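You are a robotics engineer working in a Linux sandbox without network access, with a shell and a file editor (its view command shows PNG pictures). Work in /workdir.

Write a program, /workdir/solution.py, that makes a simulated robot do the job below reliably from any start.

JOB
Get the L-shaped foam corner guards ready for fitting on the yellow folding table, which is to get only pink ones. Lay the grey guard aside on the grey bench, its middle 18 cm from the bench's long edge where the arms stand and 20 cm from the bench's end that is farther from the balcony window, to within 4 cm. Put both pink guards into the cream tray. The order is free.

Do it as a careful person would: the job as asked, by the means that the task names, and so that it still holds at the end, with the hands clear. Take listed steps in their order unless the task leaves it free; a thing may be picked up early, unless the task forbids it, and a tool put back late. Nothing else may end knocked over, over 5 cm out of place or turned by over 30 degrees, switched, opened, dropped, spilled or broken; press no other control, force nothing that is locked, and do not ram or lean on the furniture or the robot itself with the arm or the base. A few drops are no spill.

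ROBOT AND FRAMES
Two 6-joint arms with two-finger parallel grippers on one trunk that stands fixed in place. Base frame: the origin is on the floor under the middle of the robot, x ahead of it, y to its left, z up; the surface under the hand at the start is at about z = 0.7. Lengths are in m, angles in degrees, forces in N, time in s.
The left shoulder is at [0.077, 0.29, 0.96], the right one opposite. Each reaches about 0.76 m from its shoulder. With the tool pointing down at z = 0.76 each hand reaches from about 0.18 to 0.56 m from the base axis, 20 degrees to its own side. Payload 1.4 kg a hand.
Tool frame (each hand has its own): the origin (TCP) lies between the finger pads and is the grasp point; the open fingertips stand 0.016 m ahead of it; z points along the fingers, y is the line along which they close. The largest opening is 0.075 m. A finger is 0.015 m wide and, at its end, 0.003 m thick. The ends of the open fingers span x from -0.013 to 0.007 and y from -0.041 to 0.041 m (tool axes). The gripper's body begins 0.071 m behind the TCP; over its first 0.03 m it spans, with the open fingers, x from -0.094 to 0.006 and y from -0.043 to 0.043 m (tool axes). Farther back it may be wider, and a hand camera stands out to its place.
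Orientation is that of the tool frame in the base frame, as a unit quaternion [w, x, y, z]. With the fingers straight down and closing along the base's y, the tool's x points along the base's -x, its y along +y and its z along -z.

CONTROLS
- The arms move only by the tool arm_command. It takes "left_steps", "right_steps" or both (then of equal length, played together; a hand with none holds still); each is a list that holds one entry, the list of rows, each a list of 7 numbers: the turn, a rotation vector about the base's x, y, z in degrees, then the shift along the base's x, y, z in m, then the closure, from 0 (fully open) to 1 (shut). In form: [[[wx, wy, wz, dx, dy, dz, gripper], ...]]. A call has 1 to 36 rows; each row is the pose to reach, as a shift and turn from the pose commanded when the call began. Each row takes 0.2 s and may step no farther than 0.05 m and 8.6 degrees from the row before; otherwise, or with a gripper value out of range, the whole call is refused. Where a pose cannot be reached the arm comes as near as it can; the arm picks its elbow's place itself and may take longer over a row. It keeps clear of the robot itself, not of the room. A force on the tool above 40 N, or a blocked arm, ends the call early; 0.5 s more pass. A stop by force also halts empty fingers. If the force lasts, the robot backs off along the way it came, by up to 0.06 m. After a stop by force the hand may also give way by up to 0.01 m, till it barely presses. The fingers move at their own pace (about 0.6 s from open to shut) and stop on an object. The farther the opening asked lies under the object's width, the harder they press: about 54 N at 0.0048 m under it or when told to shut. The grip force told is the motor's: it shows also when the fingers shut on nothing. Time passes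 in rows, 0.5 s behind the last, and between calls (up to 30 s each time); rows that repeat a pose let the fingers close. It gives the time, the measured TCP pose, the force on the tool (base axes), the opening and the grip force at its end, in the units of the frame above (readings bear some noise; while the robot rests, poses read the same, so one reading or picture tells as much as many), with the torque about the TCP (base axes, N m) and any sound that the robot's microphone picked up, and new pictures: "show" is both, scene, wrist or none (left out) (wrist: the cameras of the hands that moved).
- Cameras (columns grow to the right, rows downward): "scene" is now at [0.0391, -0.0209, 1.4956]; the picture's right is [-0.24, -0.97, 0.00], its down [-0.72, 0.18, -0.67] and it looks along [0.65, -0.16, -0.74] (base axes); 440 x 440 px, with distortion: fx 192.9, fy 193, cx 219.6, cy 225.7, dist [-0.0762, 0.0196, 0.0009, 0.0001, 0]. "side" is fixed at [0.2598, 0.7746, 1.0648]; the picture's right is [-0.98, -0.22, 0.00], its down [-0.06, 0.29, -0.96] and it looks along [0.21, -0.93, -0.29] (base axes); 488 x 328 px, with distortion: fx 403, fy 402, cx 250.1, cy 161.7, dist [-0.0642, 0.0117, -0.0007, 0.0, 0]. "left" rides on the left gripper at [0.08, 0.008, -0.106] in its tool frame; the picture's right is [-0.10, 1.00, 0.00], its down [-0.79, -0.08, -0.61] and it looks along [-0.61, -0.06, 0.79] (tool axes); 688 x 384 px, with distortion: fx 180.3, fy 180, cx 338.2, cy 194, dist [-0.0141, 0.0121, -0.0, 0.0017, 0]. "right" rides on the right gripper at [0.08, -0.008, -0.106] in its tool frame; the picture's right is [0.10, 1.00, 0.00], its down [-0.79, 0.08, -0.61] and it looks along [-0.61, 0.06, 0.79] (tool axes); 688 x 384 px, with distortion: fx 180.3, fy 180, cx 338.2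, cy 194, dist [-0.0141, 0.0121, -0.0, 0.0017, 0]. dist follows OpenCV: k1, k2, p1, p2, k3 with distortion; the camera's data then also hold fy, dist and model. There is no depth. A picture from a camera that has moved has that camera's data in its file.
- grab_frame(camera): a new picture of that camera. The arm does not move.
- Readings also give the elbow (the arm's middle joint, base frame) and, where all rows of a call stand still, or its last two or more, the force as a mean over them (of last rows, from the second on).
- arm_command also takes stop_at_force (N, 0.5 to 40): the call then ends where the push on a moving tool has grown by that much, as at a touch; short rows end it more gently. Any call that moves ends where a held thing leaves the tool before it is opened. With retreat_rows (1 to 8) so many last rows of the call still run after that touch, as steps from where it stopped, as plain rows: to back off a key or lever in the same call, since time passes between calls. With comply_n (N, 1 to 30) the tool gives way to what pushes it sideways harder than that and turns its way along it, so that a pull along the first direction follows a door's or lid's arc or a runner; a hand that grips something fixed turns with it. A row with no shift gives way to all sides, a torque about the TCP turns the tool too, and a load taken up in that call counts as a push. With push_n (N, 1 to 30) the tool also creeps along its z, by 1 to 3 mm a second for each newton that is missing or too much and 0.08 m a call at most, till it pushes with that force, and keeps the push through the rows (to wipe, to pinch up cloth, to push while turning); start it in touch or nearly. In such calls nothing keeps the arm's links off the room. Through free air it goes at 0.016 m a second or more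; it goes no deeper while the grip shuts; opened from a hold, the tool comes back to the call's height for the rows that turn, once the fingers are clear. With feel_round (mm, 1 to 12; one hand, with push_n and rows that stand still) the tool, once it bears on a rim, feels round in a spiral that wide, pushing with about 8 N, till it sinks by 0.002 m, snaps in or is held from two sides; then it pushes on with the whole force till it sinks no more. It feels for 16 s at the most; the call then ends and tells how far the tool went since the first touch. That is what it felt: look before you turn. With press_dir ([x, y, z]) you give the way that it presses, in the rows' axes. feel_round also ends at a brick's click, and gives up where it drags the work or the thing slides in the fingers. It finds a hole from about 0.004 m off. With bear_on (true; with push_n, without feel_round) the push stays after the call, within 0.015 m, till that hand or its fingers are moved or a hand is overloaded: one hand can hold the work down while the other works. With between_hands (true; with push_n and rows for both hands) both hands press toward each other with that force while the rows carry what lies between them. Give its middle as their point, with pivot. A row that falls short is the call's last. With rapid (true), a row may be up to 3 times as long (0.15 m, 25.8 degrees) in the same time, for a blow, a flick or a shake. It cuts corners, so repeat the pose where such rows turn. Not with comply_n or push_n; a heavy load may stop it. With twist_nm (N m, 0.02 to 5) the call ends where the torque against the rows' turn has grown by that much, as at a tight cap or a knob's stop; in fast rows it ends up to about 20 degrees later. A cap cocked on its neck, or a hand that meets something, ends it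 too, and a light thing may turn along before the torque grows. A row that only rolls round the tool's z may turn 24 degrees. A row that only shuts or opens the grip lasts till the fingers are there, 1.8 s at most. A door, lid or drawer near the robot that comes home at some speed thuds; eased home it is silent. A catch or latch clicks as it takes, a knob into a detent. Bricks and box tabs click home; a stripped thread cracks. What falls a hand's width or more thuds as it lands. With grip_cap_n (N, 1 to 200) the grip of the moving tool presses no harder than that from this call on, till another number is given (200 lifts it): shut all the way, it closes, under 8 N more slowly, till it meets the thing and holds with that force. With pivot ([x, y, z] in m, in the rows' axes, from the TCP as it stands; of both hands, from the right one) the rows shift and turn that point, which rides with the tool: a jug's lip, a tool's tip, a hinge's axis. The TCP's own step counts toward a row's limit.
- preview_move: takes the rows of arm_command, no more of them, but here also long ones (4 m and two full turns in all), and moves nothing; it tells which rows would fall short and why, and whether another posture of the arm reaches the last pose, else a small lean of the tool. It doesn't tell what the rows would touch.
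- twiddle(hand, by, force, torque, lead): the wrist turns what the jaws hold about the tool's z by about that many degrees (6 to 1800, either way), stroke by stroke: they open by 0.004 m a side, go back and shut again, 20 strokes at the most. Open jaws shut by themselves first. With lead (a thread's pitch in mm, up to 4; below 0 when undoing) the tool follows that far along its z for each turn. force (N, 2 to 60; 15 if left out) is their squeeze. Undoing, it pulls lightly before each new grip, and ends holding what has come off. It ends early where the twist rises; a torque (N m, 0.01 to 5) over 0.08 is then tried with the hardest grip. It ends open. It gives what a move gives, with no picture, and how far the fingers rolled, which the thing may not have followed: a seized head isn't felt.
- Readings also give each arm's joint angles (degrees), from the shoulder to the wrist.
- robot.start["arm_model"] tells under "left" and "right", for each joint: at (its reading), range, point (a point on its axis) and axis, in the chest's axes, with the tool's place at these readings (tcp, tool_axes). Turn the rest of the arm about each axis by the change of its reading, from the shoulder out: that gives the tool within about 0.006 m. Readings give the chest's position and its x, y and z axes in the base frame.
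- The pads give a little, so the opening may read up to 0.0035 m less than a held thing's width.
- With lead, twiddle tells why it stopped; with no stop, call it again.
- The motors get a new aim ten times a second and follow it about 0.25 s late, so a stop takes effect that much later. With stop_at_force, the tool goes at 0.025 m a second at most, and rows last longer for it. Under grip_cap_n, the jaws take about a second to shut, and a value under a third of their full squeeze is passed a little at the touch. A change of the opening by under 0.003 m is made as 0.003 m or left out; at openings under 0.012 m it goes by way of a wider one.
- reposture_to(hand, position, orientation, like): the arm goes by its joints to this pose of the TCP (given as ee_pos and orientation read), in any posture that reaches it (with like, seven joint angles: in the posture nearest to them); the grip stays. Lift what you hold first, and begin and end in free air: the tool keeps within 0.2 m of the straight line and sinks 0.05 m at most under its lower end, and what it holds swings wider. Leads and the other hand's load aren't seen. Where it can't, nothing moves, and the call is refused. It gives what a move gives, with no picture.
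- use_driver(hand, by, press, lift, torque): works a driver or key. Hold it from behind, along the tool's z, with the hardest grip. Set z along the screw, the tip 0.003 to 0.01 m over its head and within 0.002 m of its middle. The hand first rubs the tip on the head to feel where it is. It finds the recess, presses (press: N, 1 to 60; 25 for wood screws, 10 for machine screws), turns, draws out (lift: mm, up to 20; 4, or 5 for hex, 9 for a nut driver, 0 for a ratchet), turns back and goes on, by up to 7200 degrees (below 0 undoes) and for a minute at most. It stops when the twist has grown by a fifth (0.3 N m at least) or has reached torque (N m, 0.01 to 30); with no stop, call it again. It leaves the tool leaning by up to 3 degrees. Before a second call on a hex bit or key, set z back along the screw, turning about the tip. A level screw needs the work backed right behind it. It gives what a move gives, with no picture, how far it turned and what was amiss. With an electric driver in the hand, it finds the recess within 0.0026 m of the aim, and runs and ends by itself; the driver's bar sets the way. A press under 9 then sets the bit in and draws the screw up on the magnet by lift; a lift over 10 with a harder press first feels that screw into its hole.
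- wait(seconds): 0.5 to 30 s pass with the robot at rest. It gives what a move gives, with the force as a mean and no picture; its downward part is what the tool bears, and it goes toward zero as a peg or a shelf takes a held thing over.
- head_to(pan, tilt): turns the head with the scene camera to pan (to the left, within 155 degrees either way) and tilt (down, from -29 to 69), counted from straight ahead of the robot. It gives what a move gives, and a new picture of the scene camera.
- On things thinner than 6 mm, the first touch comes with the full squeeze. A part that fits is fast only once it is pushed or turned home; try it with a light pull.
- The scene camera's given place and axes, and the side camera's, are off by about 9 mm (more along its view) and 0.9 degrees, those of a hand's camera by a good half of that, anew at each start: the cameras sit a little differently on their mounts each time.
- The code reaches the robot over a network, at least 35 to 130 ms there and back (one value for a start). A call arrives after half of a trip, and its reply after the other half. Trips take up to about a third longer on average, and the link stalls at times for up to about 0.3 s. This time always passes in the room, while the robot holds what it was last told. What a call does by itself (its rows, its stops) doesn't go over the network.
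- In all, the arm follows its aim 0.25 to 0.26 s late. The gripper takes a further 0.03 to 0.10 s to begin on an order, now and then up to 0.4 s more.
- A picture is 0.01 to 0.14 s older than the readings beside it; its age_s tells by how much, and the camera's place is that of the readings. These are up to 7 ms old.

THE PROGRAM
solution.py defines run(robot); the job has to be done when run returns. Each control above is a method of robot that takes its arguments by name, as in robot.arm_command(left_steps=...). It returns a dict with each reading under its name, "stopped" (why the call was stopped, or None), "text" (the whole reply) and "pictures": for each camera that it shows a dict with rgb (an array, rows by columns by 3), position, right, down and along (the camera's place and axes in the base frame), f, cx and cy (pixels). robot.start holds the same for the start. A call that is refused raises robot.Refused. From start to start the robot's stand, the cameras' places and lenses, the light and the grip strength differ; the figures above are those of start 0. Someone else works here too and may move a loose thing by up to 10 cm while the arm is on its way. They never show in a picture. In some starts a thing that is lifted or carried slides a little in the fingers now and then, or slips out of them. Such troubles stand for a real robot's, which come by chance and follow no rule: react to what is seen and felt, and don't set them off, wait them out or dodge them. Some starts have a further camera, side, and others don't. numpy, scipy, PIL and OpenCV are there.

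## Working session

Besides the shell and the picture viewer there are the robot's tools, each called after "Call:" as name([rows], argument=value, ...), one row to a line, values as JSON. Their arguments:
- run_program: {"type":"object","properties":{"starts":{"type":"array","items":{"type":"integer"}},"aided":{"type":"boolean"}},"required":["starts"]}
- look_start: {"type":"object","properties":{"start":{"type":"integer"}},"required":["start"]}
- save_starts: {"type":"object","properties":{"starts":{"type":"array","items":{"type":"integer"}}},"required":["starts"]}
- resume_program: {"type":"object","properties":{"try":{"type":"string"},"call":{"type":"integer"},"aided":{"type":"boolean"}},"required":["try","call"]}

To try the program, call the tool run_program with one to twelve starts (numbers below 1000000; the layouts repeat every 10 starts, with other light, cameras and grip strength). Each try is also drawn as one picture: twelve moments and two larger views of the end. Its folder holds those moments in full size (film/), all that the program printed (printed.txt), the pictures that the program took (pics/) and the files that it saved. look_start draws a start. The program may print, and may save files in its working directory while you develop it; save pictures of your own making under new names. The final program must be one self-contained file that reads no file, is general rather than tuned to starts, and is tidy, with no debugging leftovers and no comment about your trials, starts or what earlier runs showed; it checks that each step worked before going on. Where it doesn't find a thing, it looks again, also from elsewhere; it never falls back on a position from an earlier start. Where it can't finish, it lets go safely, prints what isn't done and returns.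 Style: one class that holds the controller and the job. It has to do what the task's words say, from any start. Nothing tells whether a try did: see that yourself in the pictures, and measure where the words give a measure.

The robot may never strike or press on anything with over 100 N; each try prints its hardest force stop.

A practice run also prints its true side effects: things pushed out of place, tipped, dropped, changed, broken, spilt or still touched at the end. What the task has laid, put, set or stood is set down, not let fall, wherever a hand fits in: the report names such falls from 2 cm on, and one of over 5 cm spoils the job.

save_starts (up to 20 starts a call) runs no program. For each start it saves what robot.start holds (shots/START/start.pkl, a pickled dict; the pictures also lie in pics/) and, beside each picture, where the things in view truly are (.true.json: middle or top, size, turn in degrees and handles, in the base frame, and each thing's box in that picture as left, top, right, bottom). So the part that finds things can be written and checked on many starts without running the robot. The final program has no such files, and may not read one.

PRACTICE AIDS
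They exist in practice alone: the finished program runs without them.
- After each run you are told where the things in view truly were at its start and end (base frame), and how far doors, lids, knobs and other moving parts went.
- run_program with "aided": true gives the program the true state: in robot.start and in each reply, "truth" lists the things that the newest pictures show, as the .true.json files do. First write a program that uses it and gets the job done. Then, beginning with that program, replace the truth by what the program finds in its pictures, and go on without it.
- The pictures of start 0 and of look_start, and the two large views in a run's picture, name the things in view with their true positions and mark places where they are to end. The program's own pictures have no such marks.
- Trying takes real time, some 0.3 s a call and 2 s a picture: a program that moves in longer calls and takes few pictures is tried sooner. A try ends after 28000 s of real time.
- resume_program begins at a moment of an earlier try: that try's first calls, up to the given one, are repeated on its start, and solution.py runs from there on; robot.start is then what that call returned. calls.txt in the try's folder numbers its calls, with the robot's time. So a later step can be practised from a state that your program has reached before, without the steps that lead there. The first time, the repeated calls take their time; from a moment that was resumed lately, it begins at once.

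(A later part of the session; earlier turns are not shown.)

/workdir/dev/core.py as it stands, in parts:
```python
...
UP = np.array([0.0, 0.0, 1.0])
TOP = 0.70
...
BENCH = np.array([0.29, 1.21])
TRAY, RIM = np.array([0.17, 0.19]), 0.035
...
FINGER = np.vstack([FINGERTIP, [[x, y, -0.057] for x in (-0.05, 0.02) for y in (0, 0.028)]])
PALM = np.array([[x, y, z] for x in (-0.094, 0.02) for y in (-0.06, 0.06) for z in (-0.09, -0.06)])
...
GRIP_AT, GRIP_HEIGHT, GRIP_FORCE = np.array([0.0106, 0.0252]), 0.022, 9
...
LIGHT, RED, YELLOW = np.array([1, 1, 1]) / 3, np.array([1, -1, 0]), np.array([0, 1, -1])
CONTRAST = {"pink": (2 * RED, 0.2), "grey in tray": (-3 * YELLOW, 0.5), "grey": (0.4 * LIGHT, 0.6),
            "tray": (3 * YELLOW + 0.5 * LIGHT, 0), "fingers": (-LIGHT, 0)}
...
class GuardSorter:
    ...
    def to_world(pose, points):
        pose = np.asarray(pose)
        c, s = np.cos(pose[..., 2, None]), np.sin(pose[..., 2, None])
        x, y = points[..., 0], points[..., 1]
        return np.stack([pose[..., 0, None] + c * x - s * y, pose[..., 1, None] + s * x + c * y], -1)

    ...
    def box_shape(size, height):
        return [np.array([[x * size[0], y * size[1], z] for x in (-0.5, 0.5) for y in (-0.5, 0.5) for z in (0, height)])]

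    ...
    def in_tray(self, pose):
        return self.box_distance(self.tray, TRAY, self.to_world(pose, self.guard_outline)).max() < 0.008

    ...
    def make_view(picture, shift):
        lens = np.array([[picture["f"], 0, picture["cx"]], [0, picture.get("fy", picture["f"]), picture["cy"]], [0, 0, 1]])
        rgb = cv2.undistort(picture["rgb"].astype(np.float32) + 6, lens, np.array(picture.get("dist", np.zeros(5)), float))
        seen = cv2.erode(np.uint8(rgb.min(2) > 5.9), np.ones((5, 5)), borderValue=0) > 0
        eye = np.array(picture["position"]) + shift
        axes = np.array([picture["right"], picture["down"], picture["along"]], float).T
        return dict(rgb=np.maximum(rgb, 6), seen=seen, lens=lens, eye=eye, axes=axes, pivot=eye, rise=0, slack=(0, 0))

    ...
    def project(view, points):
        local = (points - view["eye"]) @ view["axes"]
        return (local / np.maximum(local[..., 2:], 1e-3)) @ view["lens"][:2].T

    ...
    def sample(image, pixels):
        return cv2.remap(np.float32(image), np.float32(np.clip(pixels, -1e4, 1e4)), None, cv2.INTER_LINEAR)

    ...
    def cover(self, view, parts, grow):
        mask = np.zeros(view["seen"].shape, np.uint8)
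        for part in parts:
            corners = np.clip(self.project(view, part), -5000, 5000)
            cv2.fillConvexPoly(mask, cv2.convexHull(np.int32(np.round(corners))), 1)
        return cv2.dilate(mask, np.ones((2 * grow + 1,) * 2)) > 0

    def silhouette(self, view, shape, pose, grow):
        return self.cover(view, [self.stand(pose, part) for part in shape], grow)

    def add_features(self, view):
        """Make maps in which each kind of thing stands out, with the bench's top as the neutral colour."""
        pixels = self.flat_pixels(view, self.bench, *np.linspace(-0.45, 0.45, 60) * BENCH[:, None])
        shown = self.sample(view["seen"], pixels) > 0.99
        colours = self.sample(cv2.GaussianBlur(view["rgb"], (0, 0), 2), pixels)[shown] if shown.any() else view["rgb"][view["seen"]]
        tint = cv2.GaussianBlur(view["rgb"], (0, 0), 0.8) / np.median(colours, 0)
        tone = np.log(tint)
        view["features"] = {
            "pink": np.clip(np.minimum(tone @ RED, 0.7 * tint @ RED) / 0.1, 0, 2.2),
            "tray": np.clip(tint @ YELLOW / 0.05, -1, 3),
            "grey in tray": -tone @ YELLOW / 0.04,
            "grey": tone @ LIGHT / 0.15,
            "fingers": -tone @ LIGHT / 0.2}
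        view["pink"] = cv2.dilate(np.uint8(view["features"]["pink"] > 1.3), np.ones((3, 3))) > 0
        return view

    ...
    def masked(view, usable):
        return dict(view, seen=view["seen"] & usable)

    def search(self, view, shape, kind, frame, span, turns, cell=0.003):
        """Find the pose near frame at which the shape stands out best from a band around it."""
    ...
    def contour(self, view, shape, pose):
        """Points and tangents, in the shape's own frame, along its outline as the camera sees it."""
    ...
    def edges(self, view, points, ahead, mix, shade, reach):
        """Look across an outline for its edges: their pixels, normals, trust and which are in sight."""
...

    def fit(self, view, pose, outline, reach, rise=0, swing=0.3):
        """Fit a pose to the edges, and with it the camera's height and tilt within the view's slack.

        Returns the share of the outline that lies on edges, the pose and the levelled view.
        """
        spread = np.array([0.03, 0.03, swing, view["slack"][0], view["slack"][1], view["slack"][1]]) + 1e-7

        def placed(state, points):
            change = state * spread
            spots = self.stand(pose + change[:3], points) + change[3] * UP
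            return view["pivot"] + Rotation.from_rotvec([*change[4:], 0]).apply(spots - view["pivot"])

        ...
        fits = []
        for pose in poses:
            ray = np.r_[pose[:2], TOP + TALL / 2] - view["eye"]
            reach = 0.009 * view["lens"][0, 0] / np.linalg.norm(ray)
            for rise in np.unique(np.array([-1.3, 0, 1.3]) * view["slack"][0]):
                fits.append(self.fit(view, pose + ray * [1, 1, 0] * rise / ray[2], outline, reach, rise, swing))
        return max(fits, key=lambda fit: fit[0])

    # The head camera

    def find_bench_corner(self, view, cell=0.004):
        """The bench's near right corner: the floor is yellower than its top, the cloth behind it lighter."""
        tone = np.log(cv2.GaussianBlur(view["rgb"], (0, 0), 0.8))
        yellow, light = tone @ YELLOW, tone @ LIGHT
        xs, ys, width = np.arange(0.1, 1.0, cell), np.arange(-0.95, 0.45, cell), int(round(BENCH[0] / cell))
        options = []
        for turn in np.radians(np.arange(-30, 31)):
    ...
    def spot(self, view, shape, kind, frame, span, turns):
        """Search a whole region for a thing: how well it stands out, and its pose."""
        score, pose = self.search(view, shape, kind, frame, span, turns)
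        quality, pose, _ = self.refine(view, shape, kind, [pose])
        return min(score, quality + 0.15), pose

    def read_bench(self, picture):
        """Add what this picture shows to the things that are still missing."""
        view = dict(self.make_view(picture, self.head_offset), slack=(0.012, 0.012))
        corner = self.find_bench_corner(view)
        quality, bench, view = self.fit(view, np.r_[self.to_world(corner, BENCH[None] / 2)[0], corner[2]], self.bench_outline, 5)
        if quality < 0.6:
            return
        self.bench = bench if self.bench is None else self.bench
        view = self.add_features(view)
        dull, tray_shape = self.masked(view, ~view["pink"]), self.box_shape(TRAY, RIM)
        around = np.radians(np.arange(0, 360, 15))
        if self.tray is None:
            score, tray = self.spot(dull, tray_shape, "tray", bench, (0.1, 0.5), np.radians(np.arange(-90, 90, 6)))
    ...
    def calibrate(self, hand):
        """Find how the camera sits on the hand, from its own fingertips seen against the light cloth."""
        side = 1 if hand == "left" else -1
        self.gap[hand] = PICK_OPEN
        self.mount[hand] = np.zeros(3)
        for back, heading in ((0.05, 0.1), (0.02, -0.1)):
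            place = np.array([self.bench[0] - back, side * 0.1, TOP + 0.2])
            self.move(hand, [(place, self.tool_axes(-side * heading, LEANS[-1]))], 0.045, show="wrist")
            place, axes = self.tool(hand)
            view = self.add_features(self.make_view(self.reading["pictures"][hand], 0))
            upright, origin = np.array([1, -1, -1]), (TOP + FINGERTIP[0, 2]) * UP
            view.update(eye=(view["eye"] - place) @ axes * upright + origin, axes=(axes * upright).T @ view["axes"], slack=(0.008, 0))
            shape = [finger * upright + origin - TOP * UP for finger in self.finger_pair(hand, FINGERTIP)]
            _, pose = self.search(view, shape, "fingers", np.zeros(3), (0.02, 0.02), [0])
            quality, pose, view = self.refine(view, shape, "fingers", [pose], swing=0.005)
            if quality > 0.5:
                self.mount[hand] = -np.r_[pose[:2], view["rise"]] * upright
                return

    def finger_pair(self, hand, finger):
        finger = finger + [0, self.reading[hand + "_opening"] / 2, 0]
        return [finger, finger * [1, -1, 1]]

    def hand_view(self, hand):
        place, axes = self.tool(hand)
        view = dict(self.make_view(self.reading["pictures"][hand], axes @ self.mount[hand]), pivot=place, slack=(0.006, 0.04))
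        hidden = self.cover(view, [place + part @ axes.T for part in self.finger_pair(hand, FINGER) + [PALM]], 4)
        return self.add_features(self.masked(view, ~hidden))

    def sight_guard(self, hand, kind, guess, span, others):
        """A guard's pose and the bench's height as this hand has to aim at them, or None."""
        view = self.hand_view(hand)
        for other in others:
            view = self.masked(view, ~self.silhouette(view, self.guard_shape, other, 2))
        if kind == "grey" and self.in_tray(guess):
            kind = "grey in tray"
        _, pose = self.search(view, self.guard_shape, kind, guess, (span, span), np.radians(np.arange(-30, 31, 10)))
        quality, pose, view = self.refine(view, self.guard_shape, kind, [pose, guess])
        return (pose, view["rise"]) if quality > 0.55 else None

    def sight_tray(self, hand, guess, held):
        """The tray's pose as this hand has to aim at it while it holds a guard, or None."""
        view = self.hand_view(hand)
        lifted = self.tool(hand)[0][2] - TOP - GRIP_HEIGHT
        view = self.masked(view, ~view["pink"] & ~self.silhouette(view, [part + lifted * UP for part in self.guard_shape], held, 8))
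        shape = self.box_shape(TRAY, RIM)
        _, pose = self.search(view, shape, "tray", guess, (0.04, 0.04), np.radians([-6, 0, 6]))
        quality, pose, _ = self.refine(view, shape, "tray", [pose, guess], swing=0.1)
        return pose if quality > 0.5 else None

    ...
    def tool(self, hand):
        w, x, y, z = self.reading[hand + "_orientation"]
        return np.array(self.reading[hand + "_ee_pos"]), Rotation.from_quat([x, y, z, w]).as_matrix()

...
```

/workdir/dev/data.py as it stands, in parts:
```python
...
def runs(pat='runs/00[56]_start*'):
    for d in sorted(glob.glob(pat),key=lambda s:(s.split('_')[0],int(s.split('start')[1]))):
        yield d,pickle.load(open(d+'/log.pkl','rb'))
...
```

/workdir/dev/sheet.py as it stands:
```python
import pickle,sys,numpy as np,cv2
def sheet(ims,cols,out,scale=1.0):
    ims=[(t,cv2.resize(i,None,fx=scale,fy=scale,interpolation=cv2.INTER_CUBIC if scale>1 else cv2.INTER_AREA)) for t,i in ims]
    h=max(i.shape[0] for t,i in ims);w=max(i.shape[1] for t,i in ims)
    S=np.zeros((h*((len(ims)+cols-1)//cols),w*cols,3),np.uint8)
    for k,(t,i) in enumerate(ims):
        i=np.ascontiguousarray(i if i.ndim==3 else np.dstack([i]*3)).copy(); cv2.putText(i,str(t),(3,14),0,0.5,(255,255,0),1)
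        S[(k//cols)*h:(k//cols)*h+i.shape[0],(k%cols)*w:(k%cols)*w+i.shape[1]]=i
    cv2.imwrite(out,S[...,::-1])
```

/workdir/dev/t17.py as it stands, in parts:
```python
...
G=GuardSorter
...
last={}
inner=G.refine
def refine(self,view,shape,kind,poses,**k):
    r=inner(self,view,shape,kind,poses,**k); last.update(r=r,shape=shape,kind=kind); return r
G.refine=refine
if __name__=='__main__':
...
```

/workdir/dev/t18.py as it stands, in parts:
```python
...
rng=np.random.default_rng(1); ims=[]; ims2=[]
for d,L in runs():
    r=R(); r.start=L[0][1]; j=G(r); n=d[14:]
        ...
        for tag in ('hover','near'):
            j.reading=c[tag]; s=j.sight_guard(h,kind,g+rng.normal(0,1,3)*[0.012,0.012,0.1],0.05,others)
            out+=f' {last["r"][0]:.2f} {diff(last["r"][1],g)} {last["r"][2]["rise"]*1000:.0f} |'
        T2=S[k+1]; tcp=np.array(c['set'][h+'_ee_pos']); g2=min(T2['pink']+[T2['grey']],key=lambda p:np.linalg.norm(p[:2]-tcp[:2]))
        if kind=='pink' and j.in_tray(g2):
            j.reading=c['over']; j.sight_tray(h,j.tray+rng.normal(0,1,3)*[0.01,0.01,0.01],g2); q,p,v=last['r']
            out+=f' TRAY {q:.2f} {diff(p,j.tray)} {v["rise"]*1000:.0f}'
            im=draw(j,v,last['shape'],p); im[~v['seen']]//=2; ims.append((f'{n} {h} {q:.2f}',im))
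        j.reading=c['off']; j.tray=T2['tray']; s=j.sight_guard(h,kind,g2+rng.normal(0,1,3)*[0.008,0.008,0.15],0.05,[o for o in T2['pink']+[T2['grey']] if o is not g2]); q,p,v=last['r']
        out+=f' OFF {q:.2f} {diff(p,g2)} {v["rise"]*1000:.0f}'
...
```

View /workdir/view/s.png

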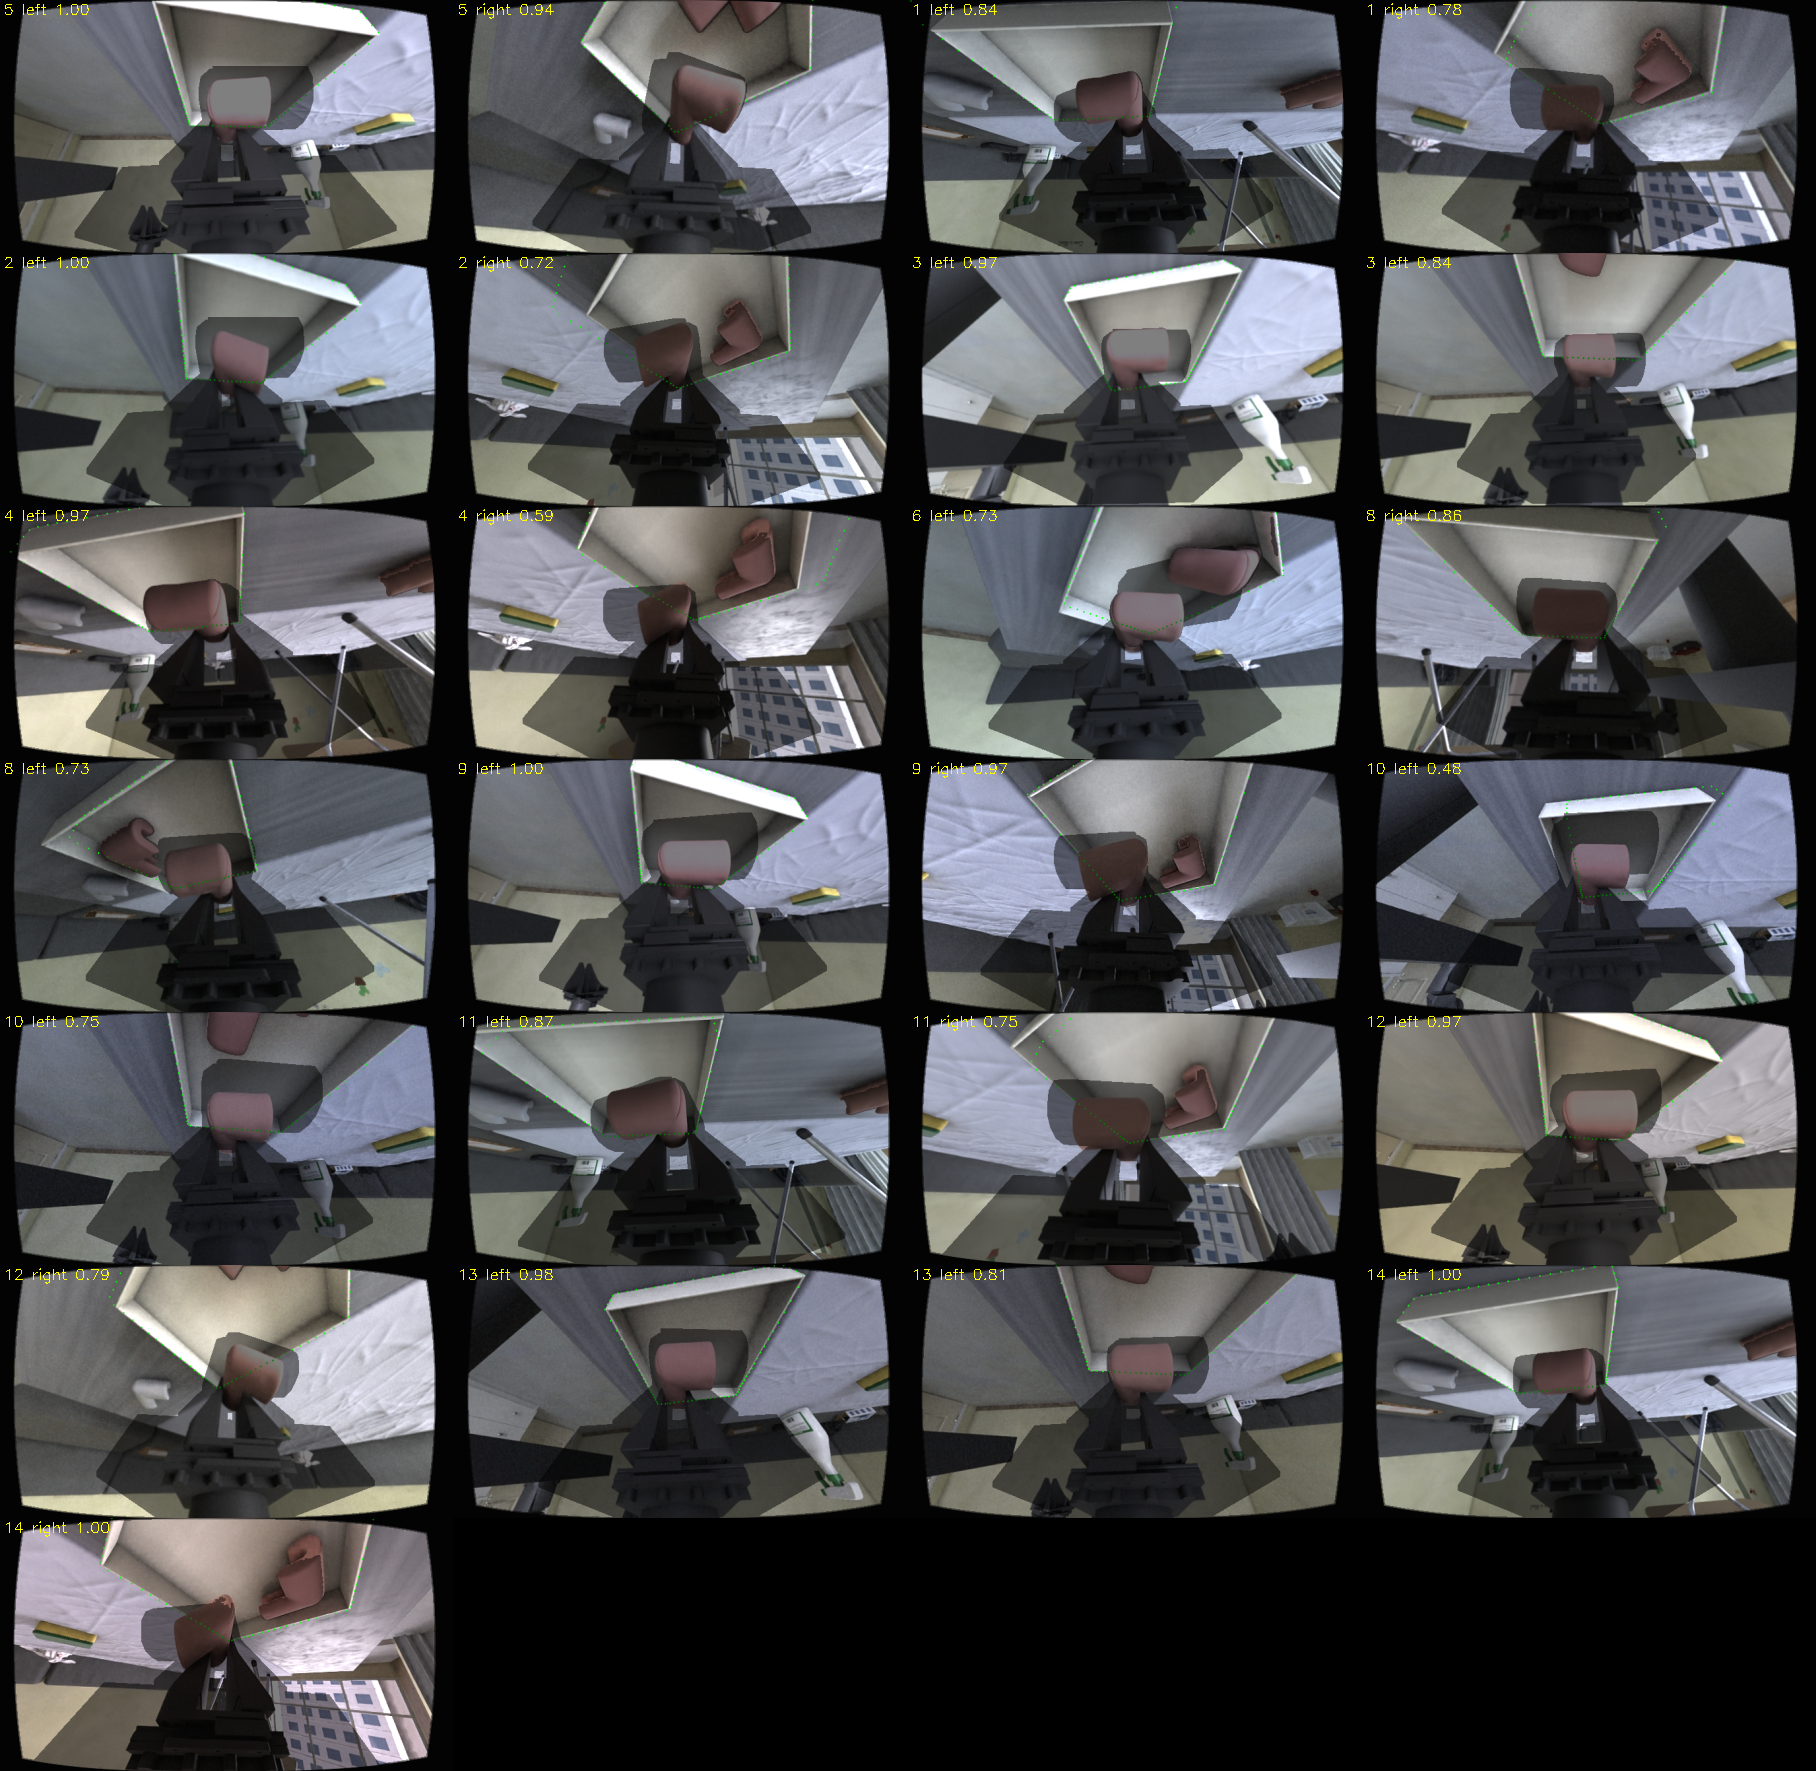

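View /workdir/view/s2.png

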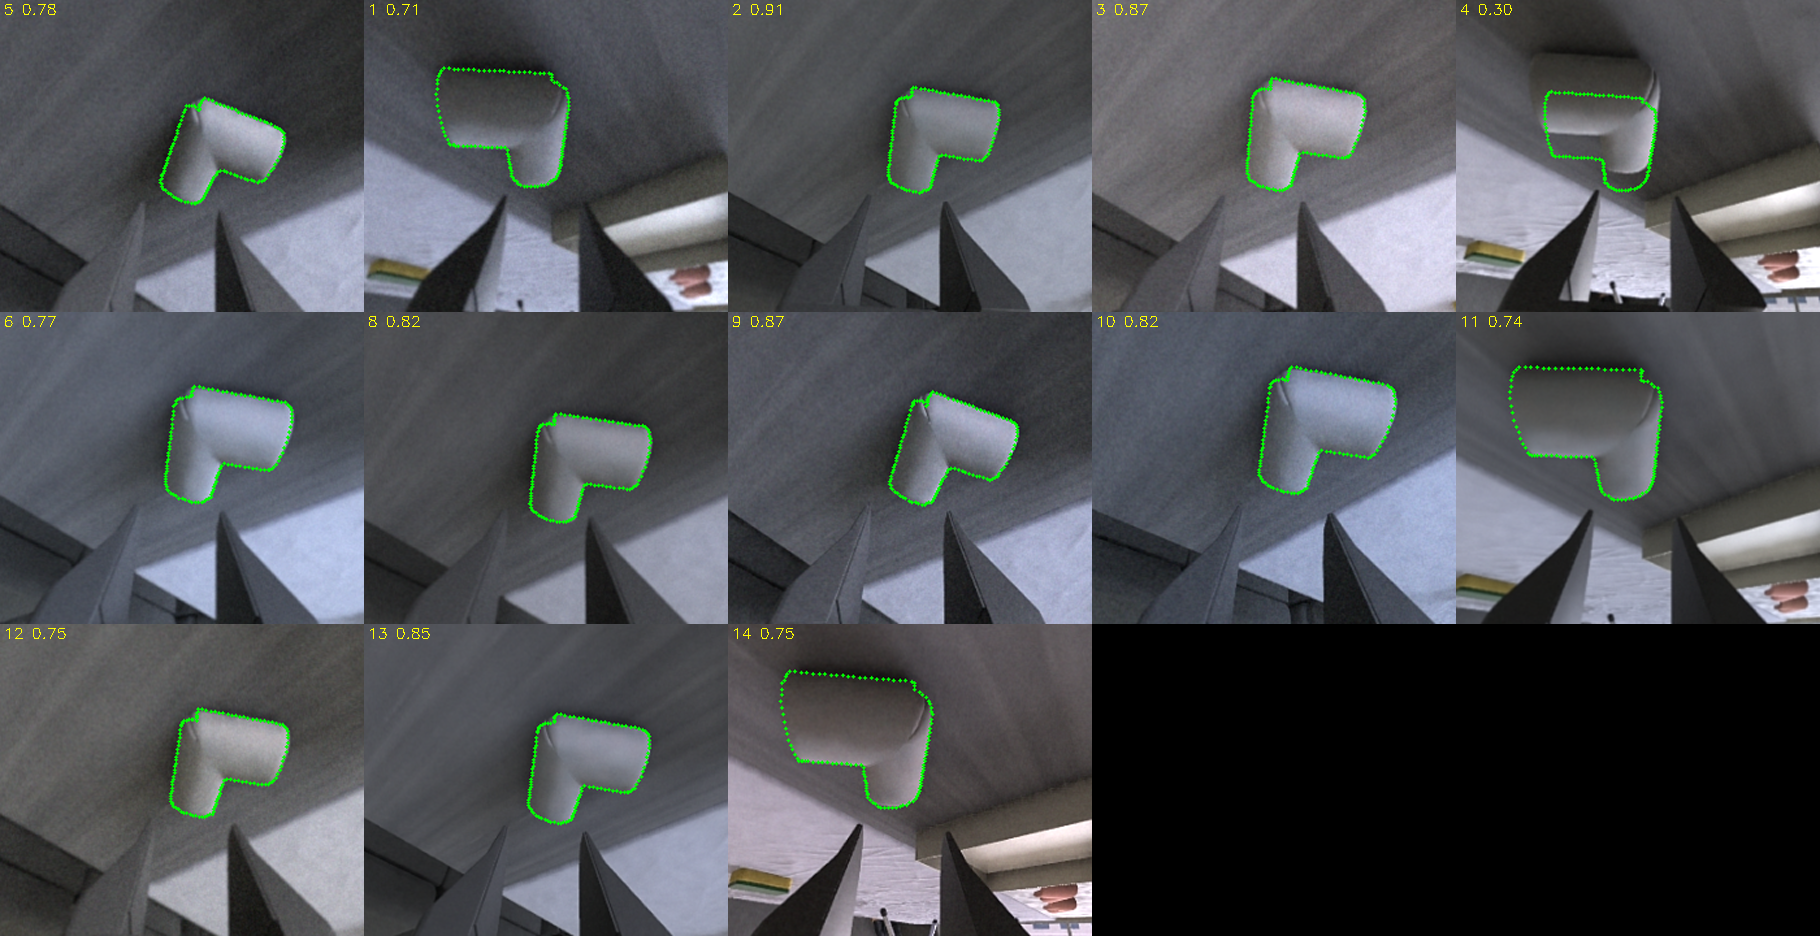

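```bash
cd /workdir && python3 - <<'E'
s=open('dev/core.py').read()
a=s.index('    def fit(self'); b=s.index('    # The head camera')
s=s[:a]+'''    def placed(self, view, pose, points, change):
        """The points of a thing at pose after a change: (x, y, turn) of the thing, (rise, roll, pitch) of the bench."""
        change = np.atleast_2d(change)
        spots = np.dstack([self.to_world(pose + change[:, :3], points), points[:, 2] + TOP + change[:, 3:4]])
        tilts = Rotation.from_rotvec(np.c_[change[:, 4:], np.zeros(len(change))]).as_matrix()
        return view["pivot"] + (spots - view["pivot"]) @ tilts.transpose(0, 2, 1)

    def fit(self, view, pose, outline, spread, reach, change=np.zeros(6)):
        """Fit a change (see placed) of about the size of spread to the edges within reach pixels.

        Returns the share of the outline that lies on edges, the pose and the levelled view.
        """
        spread = np.asarray(spread) + 1e-7
        state = change / spread
        for reach in np.round(np.linspace(reach, 2, 5)):
            points, tangents, mix, shade = outline(pose + (state * spread)[:3])
            spots, ahead = (self.placed(view, pose, points + k * tangents, state * spread)[0] for k in (0, 1e-4))
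            found, normal, trust, shown = self.edges(view, spots, ahead, mix, shade, reach)
            for _ in range(4):
                trials = (state + 1e-3 * np.eye(7, 6, -1)) * spread
                misses = ((self.project(view, self.placed(view, pose, points, trials)) - found) * normal).sum(2)
                miss, slopes = misses[0], (misses[1:] - misses[0]) * 1e3
                weight = trust / (1 + (miss / (0.25 * reach + 0.3)) ** 2) * 25 / max(shown.sum(), 25)
                state = state - np.linalg.solve(slopes * weight @ slopes.T + np.eye(6), slopes @ (weight * miss) + state)
        quality = np.sum(trust * (np.abs(miss) < 1.5)) / max(shown.sum(), 0.4 * len(points))
        change = state * spread
        back = Rotation.from_rotvec([*change[4:], 0]).inv().as_matrix()
        eye = view["pivot"] + back @ (view["eye"] - view["pivot"]) - change[3] * UP
        return quality, pose + change[:3], dict(view, eye=eye, axes=back @ view["axes"], rise=change[3])

    def scan(self, view, pose, outline, spread):
        """Like fit, but from the likeliest of many changes, drawn ever closer round the best so far."""
        tone = np.log(cv2.GaussianBlur(view["rgb"], (0, 0), 1.0))
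        points, tangents, mix, shade = (part[::2] if np.ndim(part) and len(part) > 3 else part for part in outline(pose))
        random = np.random.default_rng(0)
        best = np.zeros((1, 6))
        for scale, width in ((1, 6), (0.25, 5), (0.12, 4), (0.06, 3)):
            changes = np.vstack([best, best[random.integers(len(best), size=4000)] + scale * random.normal(size=(4000, 6)) * spread])
            pixels, ahead = (self.project(view, self.placed(view, pose, points + k * tangents, changes)) for k in (0, 1e-4))
            across = (ahead - pixels)[..., ::-1] * [-1, 1]
            across *= width / (np.linalg.norm(across, axis=2, keepdims=True) + 1e-9)
            step = self.sample(tone, pixels - across) - self.sample(tone, pixels + across)
            strength = np.minimum((np.maximum((step * mix).sum(2), 0) + shade * np.abs(step @ LIGHT)) / 0.25, 1)
            seen = self.sample(view["seen"], pixels)
            score = (strength * seen).sum(1) / np.maximum(seen.sum(1), 0.4 * len(points))
            score -= 0.004 * ((changes / (np.asarray(spread) + 1e-7)) ** 2).sum(1)
            best = changes[np.argsort(-score)[:40]]
        return max((self.fit(view, pose, outline, spread, 8, change) for change in best[::8]), key=lambda fit: fit[0])

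    def outline(self, view, shape, kind):
        return lambda pose: (*self.contour(view, shape, pose), *CONTRAST[kind])

'''+s[b:]
s=s.replace('''        quality, pose, _ = self.refine(view, shape, kind, [pose])''','''        quality, pose, _ = self.fit(view, pose, self.outline(view, shape, kind), (0.03, 0.03, 0.3, 0, 0, 0), 2)''')
s=s.replace('''        view = dict(self.make_view(picture, self.head_offset), slack=(0.012, 0.012))''','''        view = self.make_view(picture, self.head_offset)''')
s=s.replace('''        quality, bench, view = self.fit(view, np.r_[self.to_world(corner, BENCH[None] / 2)[0], corner[2]], self.bench_outline, 5)''','''        bench = np.r_[self.to_world(corner, BENCH[None] / 2)[0], corner[2]]
        quality, bench, view = self.fit(view, bench, self.bench_outline, (0.03, 0.03, 0.1, 0.012, 0.012, 0.012), 5)''')
s=s.replace(", pivot=eye, rise=0, slack=(0, 0))",", pivot=eye)")
s=s.replace('''@ view["axes"], slack=(0.008, 0))''','''@ view["axes"])''')
s=s.replace('''            _, pose = self.search(view, shape, "fingers", np.zeros(3), (0.02, 0.02), [0])
            quality, pose, view = self.refine(view, shape, "fingers", [pose], swing=0.005)
''','''            quality, pose, view = self.scan(view, np.zeros(3), self.outline(view, shape, "fingers"), (0.006, 0.006, 0, 0.007, 0, 0))
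''')
s=s.replace('''view = self.add_features(self.make_view(self.reading["pictures"][hand], 0))''','''view = self.make_view(self.reading["pictures"][hand], 0)''')
s=s.replace(''',
            "fingers": -tone @ LIGHT / 0.2}''','}')
a=s.index('    def hand_view'); b=s.index('    # Reach')
s=s[:a]+'''    def hand_view(self, hand):
        place, axes = self.tool(hand)
        view = dict(self.make_view(self.reading["pictures"][hand], axes @ self.mount[hand]), pivot=place)
        return self.masked(view, ~self.cover(view, [place + part @ axes.T for part in self.finger_pair(hand, FINGER) + [PALM]], 4))

    def sight_guard(self, hand, kind, guess, span, others):
        """A guard's pose and the bench's height as this hand has to aim at them, or None."""
        view = self.hand_view(hand)
        for other in others:
            view = self.masked(view, ~self.silhouette(view, self.guard_shape, other, 2))
        if kind == "grey" and self.in_tray(guess):
            kind = "grey in tray"
        outline = self.outline(view, self.guard_shape, kind)
        quality, pose, view = self.scan(view, guess, outline, (span, span, 10 * span, 0.006, 0.04, 0.04))
        return (pose, view["rise"]) if quality > 0.6 else None

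    def sight_tray(self, hand, guess, held):
        """The tray's pose as this hand has to aim at it while it holds a guard, or None."""
        view = self.hand_view(hand)
        lifted = self.tool(hand)[0][2] - TOP - GRIP_HEIGHT
        view = self.masked(view, ~self.silhouette(view, [part + lifted * UP for part in self.guard_shape], held, 8))
        box = self.box_shape(TRAY, RIM)[0]
        quality, pose, _ = self.scan(view, guess, self.outline(view, [box], "tray"), (0.01, 0.01, 0.04, 0.005, 0.04, 0.04))
        return pose if quality > 0.6 else None

'''+s[b:]
open('dev/core.py','w').write(s)
s=open('dev/t17.py').read()
s=s.replace('''inner=G.refine
def refine(self,view,shape,kind,poses,**k):
    r=inner(self,view,shape,kind,poses,**k); last.update(r=r,shape=shape,kind=kind); return r
G.refine=refine''','''inner=G.scan; inner2=G.outline
def scan(self,*a):
    r=inner(self,*a); last.update(r=r); return r
def outline(self,view,shape,kind):
    last.update(shape=shape,kind=kind); return inner2(self,view,shape,kind)
G.scan=scan; G.outline=outline''')
s=s.replace("  for d,L in runs():","  for d,L in runs('runs/005*'):")
open('dev/t17.py','w').write(s)
s=open('dev/t18.py').read()
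s=s.replace("[0.012,0.012,0.1],0.05,others)","[0.012,0.012,0.1],0.018,others)").replace("[0.008,0.008,0.15],0.05,","[0.008,0.008,0.15],0.018,")
s=s.replace("        T2=S[k+1];","        shift=(last['r'][1]-g)*[1,1,0]\n        T2=S[k+1];")
s=s.replace("j.sight_tray(h,j.tray+rng.normal(0,1,3)*[0.01,0.01,0.01],g2)","j.sight_tray(h,j.tray+shift+rng.normal(0,1,3)*[0.003,0.003,0.01],g2+shift)")
open('dev/t18.py','w').write(s)
E
python3 dev/t17.py; python3 dev/t18.py
```

```text
0 right [3.9 1.9 1. ] 0.63 | 0 right [3.9 1.9 0.9] 0.67 | 0 left [ 2.5 -3.1  8.5] 0.68 | 0 left [ 2.8 -3.   9.3] 0.71 | 
1 right [ 2.7 -0.8 -1. ] 0.72 | 1 right [ 2.8 -1.  -1.6] 0.7 | 1 left [ 3.1 -0.3 -1.9] 0.66 | 1 left [ 3.2  0.1 -2.1] 0.72 | 
3 right [ 3.1  5.3 -2.6] 0.69 | 3 right [ 3.1  5.5 -2. ] 0.7 | 3 left [ 9.2  5.9 -5.5] 0.62 | 3 left [ 9.4  6.2 -5.4] 0.69 | 
5 right [ 6.8 -0.1  0.7] 0.66 | 5 right [ 7.  -0.   1.2] 0.69 | 5 left [-0.3 -1.3  5.6] 0.68 | 5 left [-0.5 -1.   5.8] 0.69 | 
7 right [-3.8 -3.4  0.7] 0.67 | 7 right [-3.5 -3.3  0.2] 0.69 | 7 left [ 6.7  2.6 -1.7] 0.68 | 7 left [ 6.8  2.8 -2.2] 0.71 | 
11 right [-2.   1.6  9.3] 0.67 | 11 right [-1.6  1.5  9.5] 0.7 | 11 left [-3.3  1.9  4.2] 0.64 | 11 left [-2.9  1.7  4.7] 0.71 | 
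12 right [ 1.  -7.5 -1.9] 0.6 | 12 right [ 0.9 -7.5 -2. ] 0.66 | 12 left [-3.8  2.6  0.3] 0.7 | 12 left [-4.   2.8  0.3] 0.7 | 
14 right [-0.6  3.4  9.8] 0.68 | 14 right [-0.4  3.3  9.7] 0.71 | 14 left [7.3 1.3 0. ] 0.65 | 14 left [ 7.4  1.2 -0.2] 0.68 | 
15 right [ 4.8 -1.   0.1] 0.71 | 15 right [ 4.7 -1.4  0.8] 0.69 | 15 left [ 2.4 -2.1  2. ] 0.71 | 15 left [ 2.3 -2.1  2.2] 0.71 | 
16 right [ 4.9  4.2 -1. ] 0.67 | 16 right [ 4.9  4.4 -0.8] 0.68 | 16 left [-3.3 -0.1  9.7] 0.66 | 16 left [-3.1 -0.2  9.7] 0.69 | 
17 right [1.7 0.1 5.1] 0.67 | 17 right [1.9 0.1 5.3] 0.64 | 17 left [ 0.9 -1.6 -1.4] 0.65 | 17 left [ 0.7 -1.1 -0.9] 0.68 | 
18 right [-5.  -2.3 -2.8] 0.66 | 18 right [-5.2 -2.5 -2.6] 0.66 | 18 left [4.1 1.  0.4] 0.68 | 18 left [3.9 1.  0.8] 0.69 | 
5 [-4.8 -0.8  0.2] [ 1.5 -1.2  0.6] [array([5.6, 2.1, 1.7]), array([4.2, 2.9, 1.7])] 0.9
5 [-6.4 -0.9 -0.3] [ 0.9 -1.5  0.3] [array([3.8, 5. , 2.5]), array([5.3, 3.4, 2.4])] 0.8
5 [-6.1 -1.6 -0.2] [ 3.6  2.6 17.5] [array([ 2.4, -1.9,  0.3]), array([-1.1, -1. ,  3.8])] 0.8
5 [-6.  -1.4 -0.1] [ 2.3  3.5 19.3] [array([4.5, 3.8, 1. ]), array([ 1.2, -1.1,  8. ])] 0.9
5 [-5.7 -1.6 -0.2] [ 2.7  3.7 19.3] [array([ 6.6, -0.2,  9.8]), array([ 4. , -0.5,  1.1])] 1.0
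5 * r grey  0.88 [ 9.2  7.9 -3.5] 5 | 0.80 [ 6.8  9.4 -3.9] 4 | OFF 0.79 [ 7.9 -2.4 -2.9] 2 0.9
5 * l pink  0.79 [-1.8 -4.5  1.7] 3 | 0.82 [-3.  -5.8  1.8] 4 | TRAY 1.00 [-4.1 -4.4  2.6] 5 OFF 0.75 [-4.5 -7.   2.1] 9 1.3
5 * l pink  0.76 [ 3.  -1.7  2.1] 0 | 0.71 [ 1.9 -3.9  2.3] -0 | OFF 0.78 [ 2.7 -5.1  2.1] 2 0.9
5 * r pink  0.75 [ 4.7 17.5 -3.2] 5 | 0.75 [ 1.5 17.4 -3.1] 3 | TRAY 0.90 [ 4.4  7.5 -3.1] 0 OFF 0.70 [ 8.7  7.8 -3.5] 4 1.1
1 * r grey  0.73 [0.6 7.  1.2] 8 | 0.72 [0.5 4.4 0.8] 8 | OFF 0.71 [2.2 0.3 1.4] 5 0.8
1 * l pink  0.79 [-1.8 -0.7 -2.6] -1 | 0.79 [-2.9 -2.8 -2.1] -0 | TRAY 0.94 [-5.1 -3.  -2.9] 0 OFF 0.81 [-0.3 -1.7 -2.6] 3 1.0
1 * l pink  0.78 [-5.4 -3.  -3.3] -2 | 0.86 [-4.5 -3.1 -3.3] -2 | OFF 0.82 [-4.7 -4.1 -3.4] -0 0.8
1 * r pink  0.82 [-2.9 12.7  1.1] 8 | 0.77 [-3.8 10.8  0.9] 8 | TRAY 0.96 [-0.1  3.1  0.1] 5 OFF 0.78 [-0.1  6.3  1. ] 8 0.9
2   r grey  0.81 [ 3.5 -6.3 -1.3] -7 | 0.82 [ 5.  -5.6 -1.5] -6 | OFF 0.90 [ 3.5 -1.6 -1.5] -8 0.8
2   l pink  0.82 [ 3.4 -3.5 -3.7] 7 | 0.78 [ 2.4 -2.7 -3.1] 6 | TRAY 0.98 [-0.1 -7.6 -2.8] 8 OFF 0.76 [ 3.5 -9.7 -2.9] 10 1.0
2   l pink  0.84 [-0.9 -2.  -1.8] 4 | 0.83 [-1.6 -0.8 -1.9] 3 | OFF 0.79 [-4.4 -6.  -1.7] 5 0.8
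2   r pink  0.86 [ 4.3 -3.8  0.1] -7 | 0.77 [ 5.4 -2.3  0. ] -6 | TRAY 1.00 [ 5.   0.3 -1.1] -8 OFF 0.76 [ 4.   1.1 -0.7] -6 0.9
3 * r grey  0.74 [ 4.7  2.5 -3.7] 2 | 0.85 [ 4.6  2.6 -3.5] 2 | OFF 0.87 [ 3.9  0.9 -3.1] -1 0.8
3 * l pink  0.84 [-2.8  0.9  1.2] -0 | 0.81 [-2.4  0.4  0.9] -1 | TRAY 0.96 [-2.5  4.1  1.7] -1 OFF 0.78 [-3.1  1.5  1.2] 2 1.0
3 * l pink  0.80 [-1.6  0.1  1.1] -2 | 0.83 [-1.9  1.4  1.1] -2 | TRAY 0.88 [-6.6 -0.9  1.2] -1 OFF 0.88 [-3.4  1.   0.2] 4 1.0
4   r grey  0.83 [3.5 4.2 0.3] -4 | 0.82 [3.  5.1 0.6] -3 | OFF 0.79 [3.1 3.9 0.8] -6 0.8
4   l pink  0.73 [ 5.2 -8.1  2.2] 0 | 0.72 [ 6.2 -9.3  2.5] 2 | TRAY 1.00 [ -3.9 -10.4   1.7] 2 OFF 0.80 [ -4.  -14.1   2.8] 5 1.0
4   l pink  0.75 [ 5.4 -8.8  2.3] 2 | 0.73 [ 5.6 -9.7  2.4] 3 | OFF 0.74 [ 8.6 -5.2  1.3] 3 0.8
4   r pink  0.79 [2.9 6.3 0.7] -4 | 0.83 [0.7 6.5 0.6] -4 | TRAY 0.96 [ 3.7  3.8 -0.6] -7 OFF 0.81 [4.7 3.  0.1] -5 1.1
6   r grey  0.81 [ 0.3  4.4 -3. ] 5 | 0.84 [-0.5  4.1 -3.7] 5 | OFF 0.79 [ 0.6  4.1 -3.7] 2 0.8
6   l pink  0.81 [ 4.  -4.5 -0.2] 11 | 0.81 [ 2.5 -4.8 -0.4] 10 | TRAY 0.81 [ -3.5 -16.    1.5] 15 OFF 0.59 [ -2.3 -27.5  -5.7] 21 1.1
8   r grey  0.87 [0.5 5.8 0.4] 10 | 0.76 [0.1 5.8 0.1] 10 | OFF 0.80 [0.4 0.6 0.2] 8 0.8
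8   r pink  0.74 [-5.9  2.6  1.7] 11 | 0.76 [-6.3  1.3  1.7] 11 | TRAY 0.87 [-0.4 -5.8  0.4] 6 OFF 0.81 [ 1.  -2.5  2. ] 8 1.0
8   l pink  0.79 [ 3.9 -4.   2.2] 8 | 0.76 [ 2.8 -3.8  2.6] 9 | TRAY 0.98 [-6.1 -7.2  1.3] 11 OFF 0.73 [ -5.7 -11.4   3.2] 14 1.0
9   r grey  0.87 [ 7.2  5.7 -4.3] 4 | 0.88 [ 6.   7.4 -4.8] 3 | OFF 0.86 [ 7.4 -4.3 -4.9] 1 0.8
9   l pink  0.82 [ 5.6 -8.3 -4.1] 1 | 0.73 [ 4.4 -8.3 -4.6] 1 | TRAY 0.98 [ -1.1 -15.3  -2.8] 3 OFF 0.65 [  3.5 -17.3  -3.6] 5 0.9
9   l pink  0.79 [ 0.3 -2.7 -3.1] -4 | 0.74 [-1.7 -2.3 -3. ] -4 | OFF 0.76 [-4.7 -8.3 -2.5] -2 0.7
9   r pink  0.78 [-8.1 13.1 -2.7] 6 | 0.87 [-10.6  13.   -2.8] 6 | TRAY 0.70 [-7.4  7.5 -2.4] -2 OFF 0.84 [-3.7  5.1 -3.7] 5 1.0
10   r grey  0.74 [-9.1  5.3  3.9] 7 | 0.73 [-6.2  5.5  4.5] 9 | OFF 0.81 [-11.1  12.8   4.9] 5 0.8
10   l pink  0.85 [  7.8 -11.1  -0.4] 3 | 0.90 [  4.9 -10.2  -0.5] 4 | TRAY 1.00 [  0.3 -15.7   0.4] 4 OFF 0.59 [  3.3 -30.3   0.5] -0 0.9
10   l pink  0.84 [ 7.  -1.4 -1. ] 6 | 0.81 [ 5.1 -2.  -0.7] 5 | TRAY 0.75 [ -0.3 -12.1   0.5] 10 OFF 0.71 [  1.  -19.4   0. ] 11 0.9
11 * r grey  0.85 [0.3 6.4 1.1] 9 | 0.83 [-0.9  5.6  1.3] 9 | OFF 0.76 [ 2.1 -1.6  0.4] 5 0.8
11 * l pink  0.80 [-1.7 -2.2 -1.5] -1 | 0.82 [-2.1 -2.3 -1.3] -0 | TRAY 0.78 [ 2.9 -1.1 -2. ] -2 OFF 0.79 [-1.  -3.3 -2.1] 3 0.9
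11 * l pink  0.84 [-5.1 -4.5 -2.2] -2 | 0.85 [-4.4 -4.4 -2.1] -1 | OFF 0.85 [-4.2 -4.1 -2.8] 0 0.8
11 * r pink  0.87 [-3.  11.2  0.5] 8 | 0.82 [-2.6  9.7  1. ] 8 | TRAY 1.00 [ 0.7  2.7 -0.3] 5 OFF 0.85 [1.9 3.4 0.7] 9 0.9
12 * r grey  0.77 [-2.6  1.  -1.5] 0 | 0.71 [-1.   0.8 -0.6] 1 | OFF 0.76 [-2.1  5.  -1.4] -1 0.7
12 * l pink  0.79 [ 3.5 -4.9 -3.7] 3 | 0.79 [ 2.5 -4.1 -3.8] 4 | TRAY 1.00 [-1.2 -8.3 -3.1] 6 OFF 0.79 [ 2.6 -8.4 -4.5] 8 1.0
12 * l pink  0.68 [-0.9 -4.7 -2.3] 0 | 0.77 [-1.9 -3.1 -2.3] 0 | OFF 0.75 [-3.5 -7.1 -2.2] 2 0.8
12 * r pink  0.76 [-2.  -2.7 -1.5] 0 | 0.71 [-0.6 -2.  -1. ] 0 | TRAY 1.00 [-0.9 -0.  -0.9] -2 OFF 0.76 [-2.   1.  -0.5] 2 1.1
13   r grey  0.87 [ 8.2  1.3 -2.6] 5 | 0.83 [ 7.5  2.8 -3.3] 5 | OFF 0.84 [ 8.1 -1.9 -2.5] 2 0.9
13   l pink  0.81 [-2.7 -2.3  0.6] 4 | 0.75 [-3.1 -4.5  0.9] 6 | TRAY 1.00 [-6.2  0.5  1.7] 6 OFF 0.76 [-7.  -1.4  0.8] 9 1.1
13   l pink  0.73 [-2.4 -3.8  0.3] 4 | 0.76 [-2.2 -3.2  0.5] 5 | TRAY 0.84 [-10.7  -5.1   1.3] 5 OFF 0.80 [-5.1 -0.9  0.6] 11 1.1
14 * r grey  0.87 [-1.3 -0.4  0.5] 1 | 0.89 [-0.7  0.1  0.8] 2 | OFF 0.77 [-1.8 -0.8  0. ] -1 1.0
14 * l pink  0.81 [3.2 1.7 2. ] -2 | 0.80 [ 1.5 -0.6  2.4] -2 | TRAY 1.00 [-0.5 -1.4  1.6] -1 OFF 0.74 [-2.7 -3.9  1.4] 2 1.0
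14 * l pink  0.82 [ 0.8 -0.9  2.2] -2 | 0.77 [ 0.7 -0.9  2.4] -2 | OFF 0.82 [ 1.3 -0.1  1.8] -1 0.8
14 * r pink  0.84 [ 0.3 -0.4  0.3] 1 | 0.87 [ 0.8 -0.4  0.8] 1 | TRAY 1.00 [-1.1 -1.6 -0.8] -1 OFF 0.78 [ 1.6 -2.7 -0.3] 0 0.9
```

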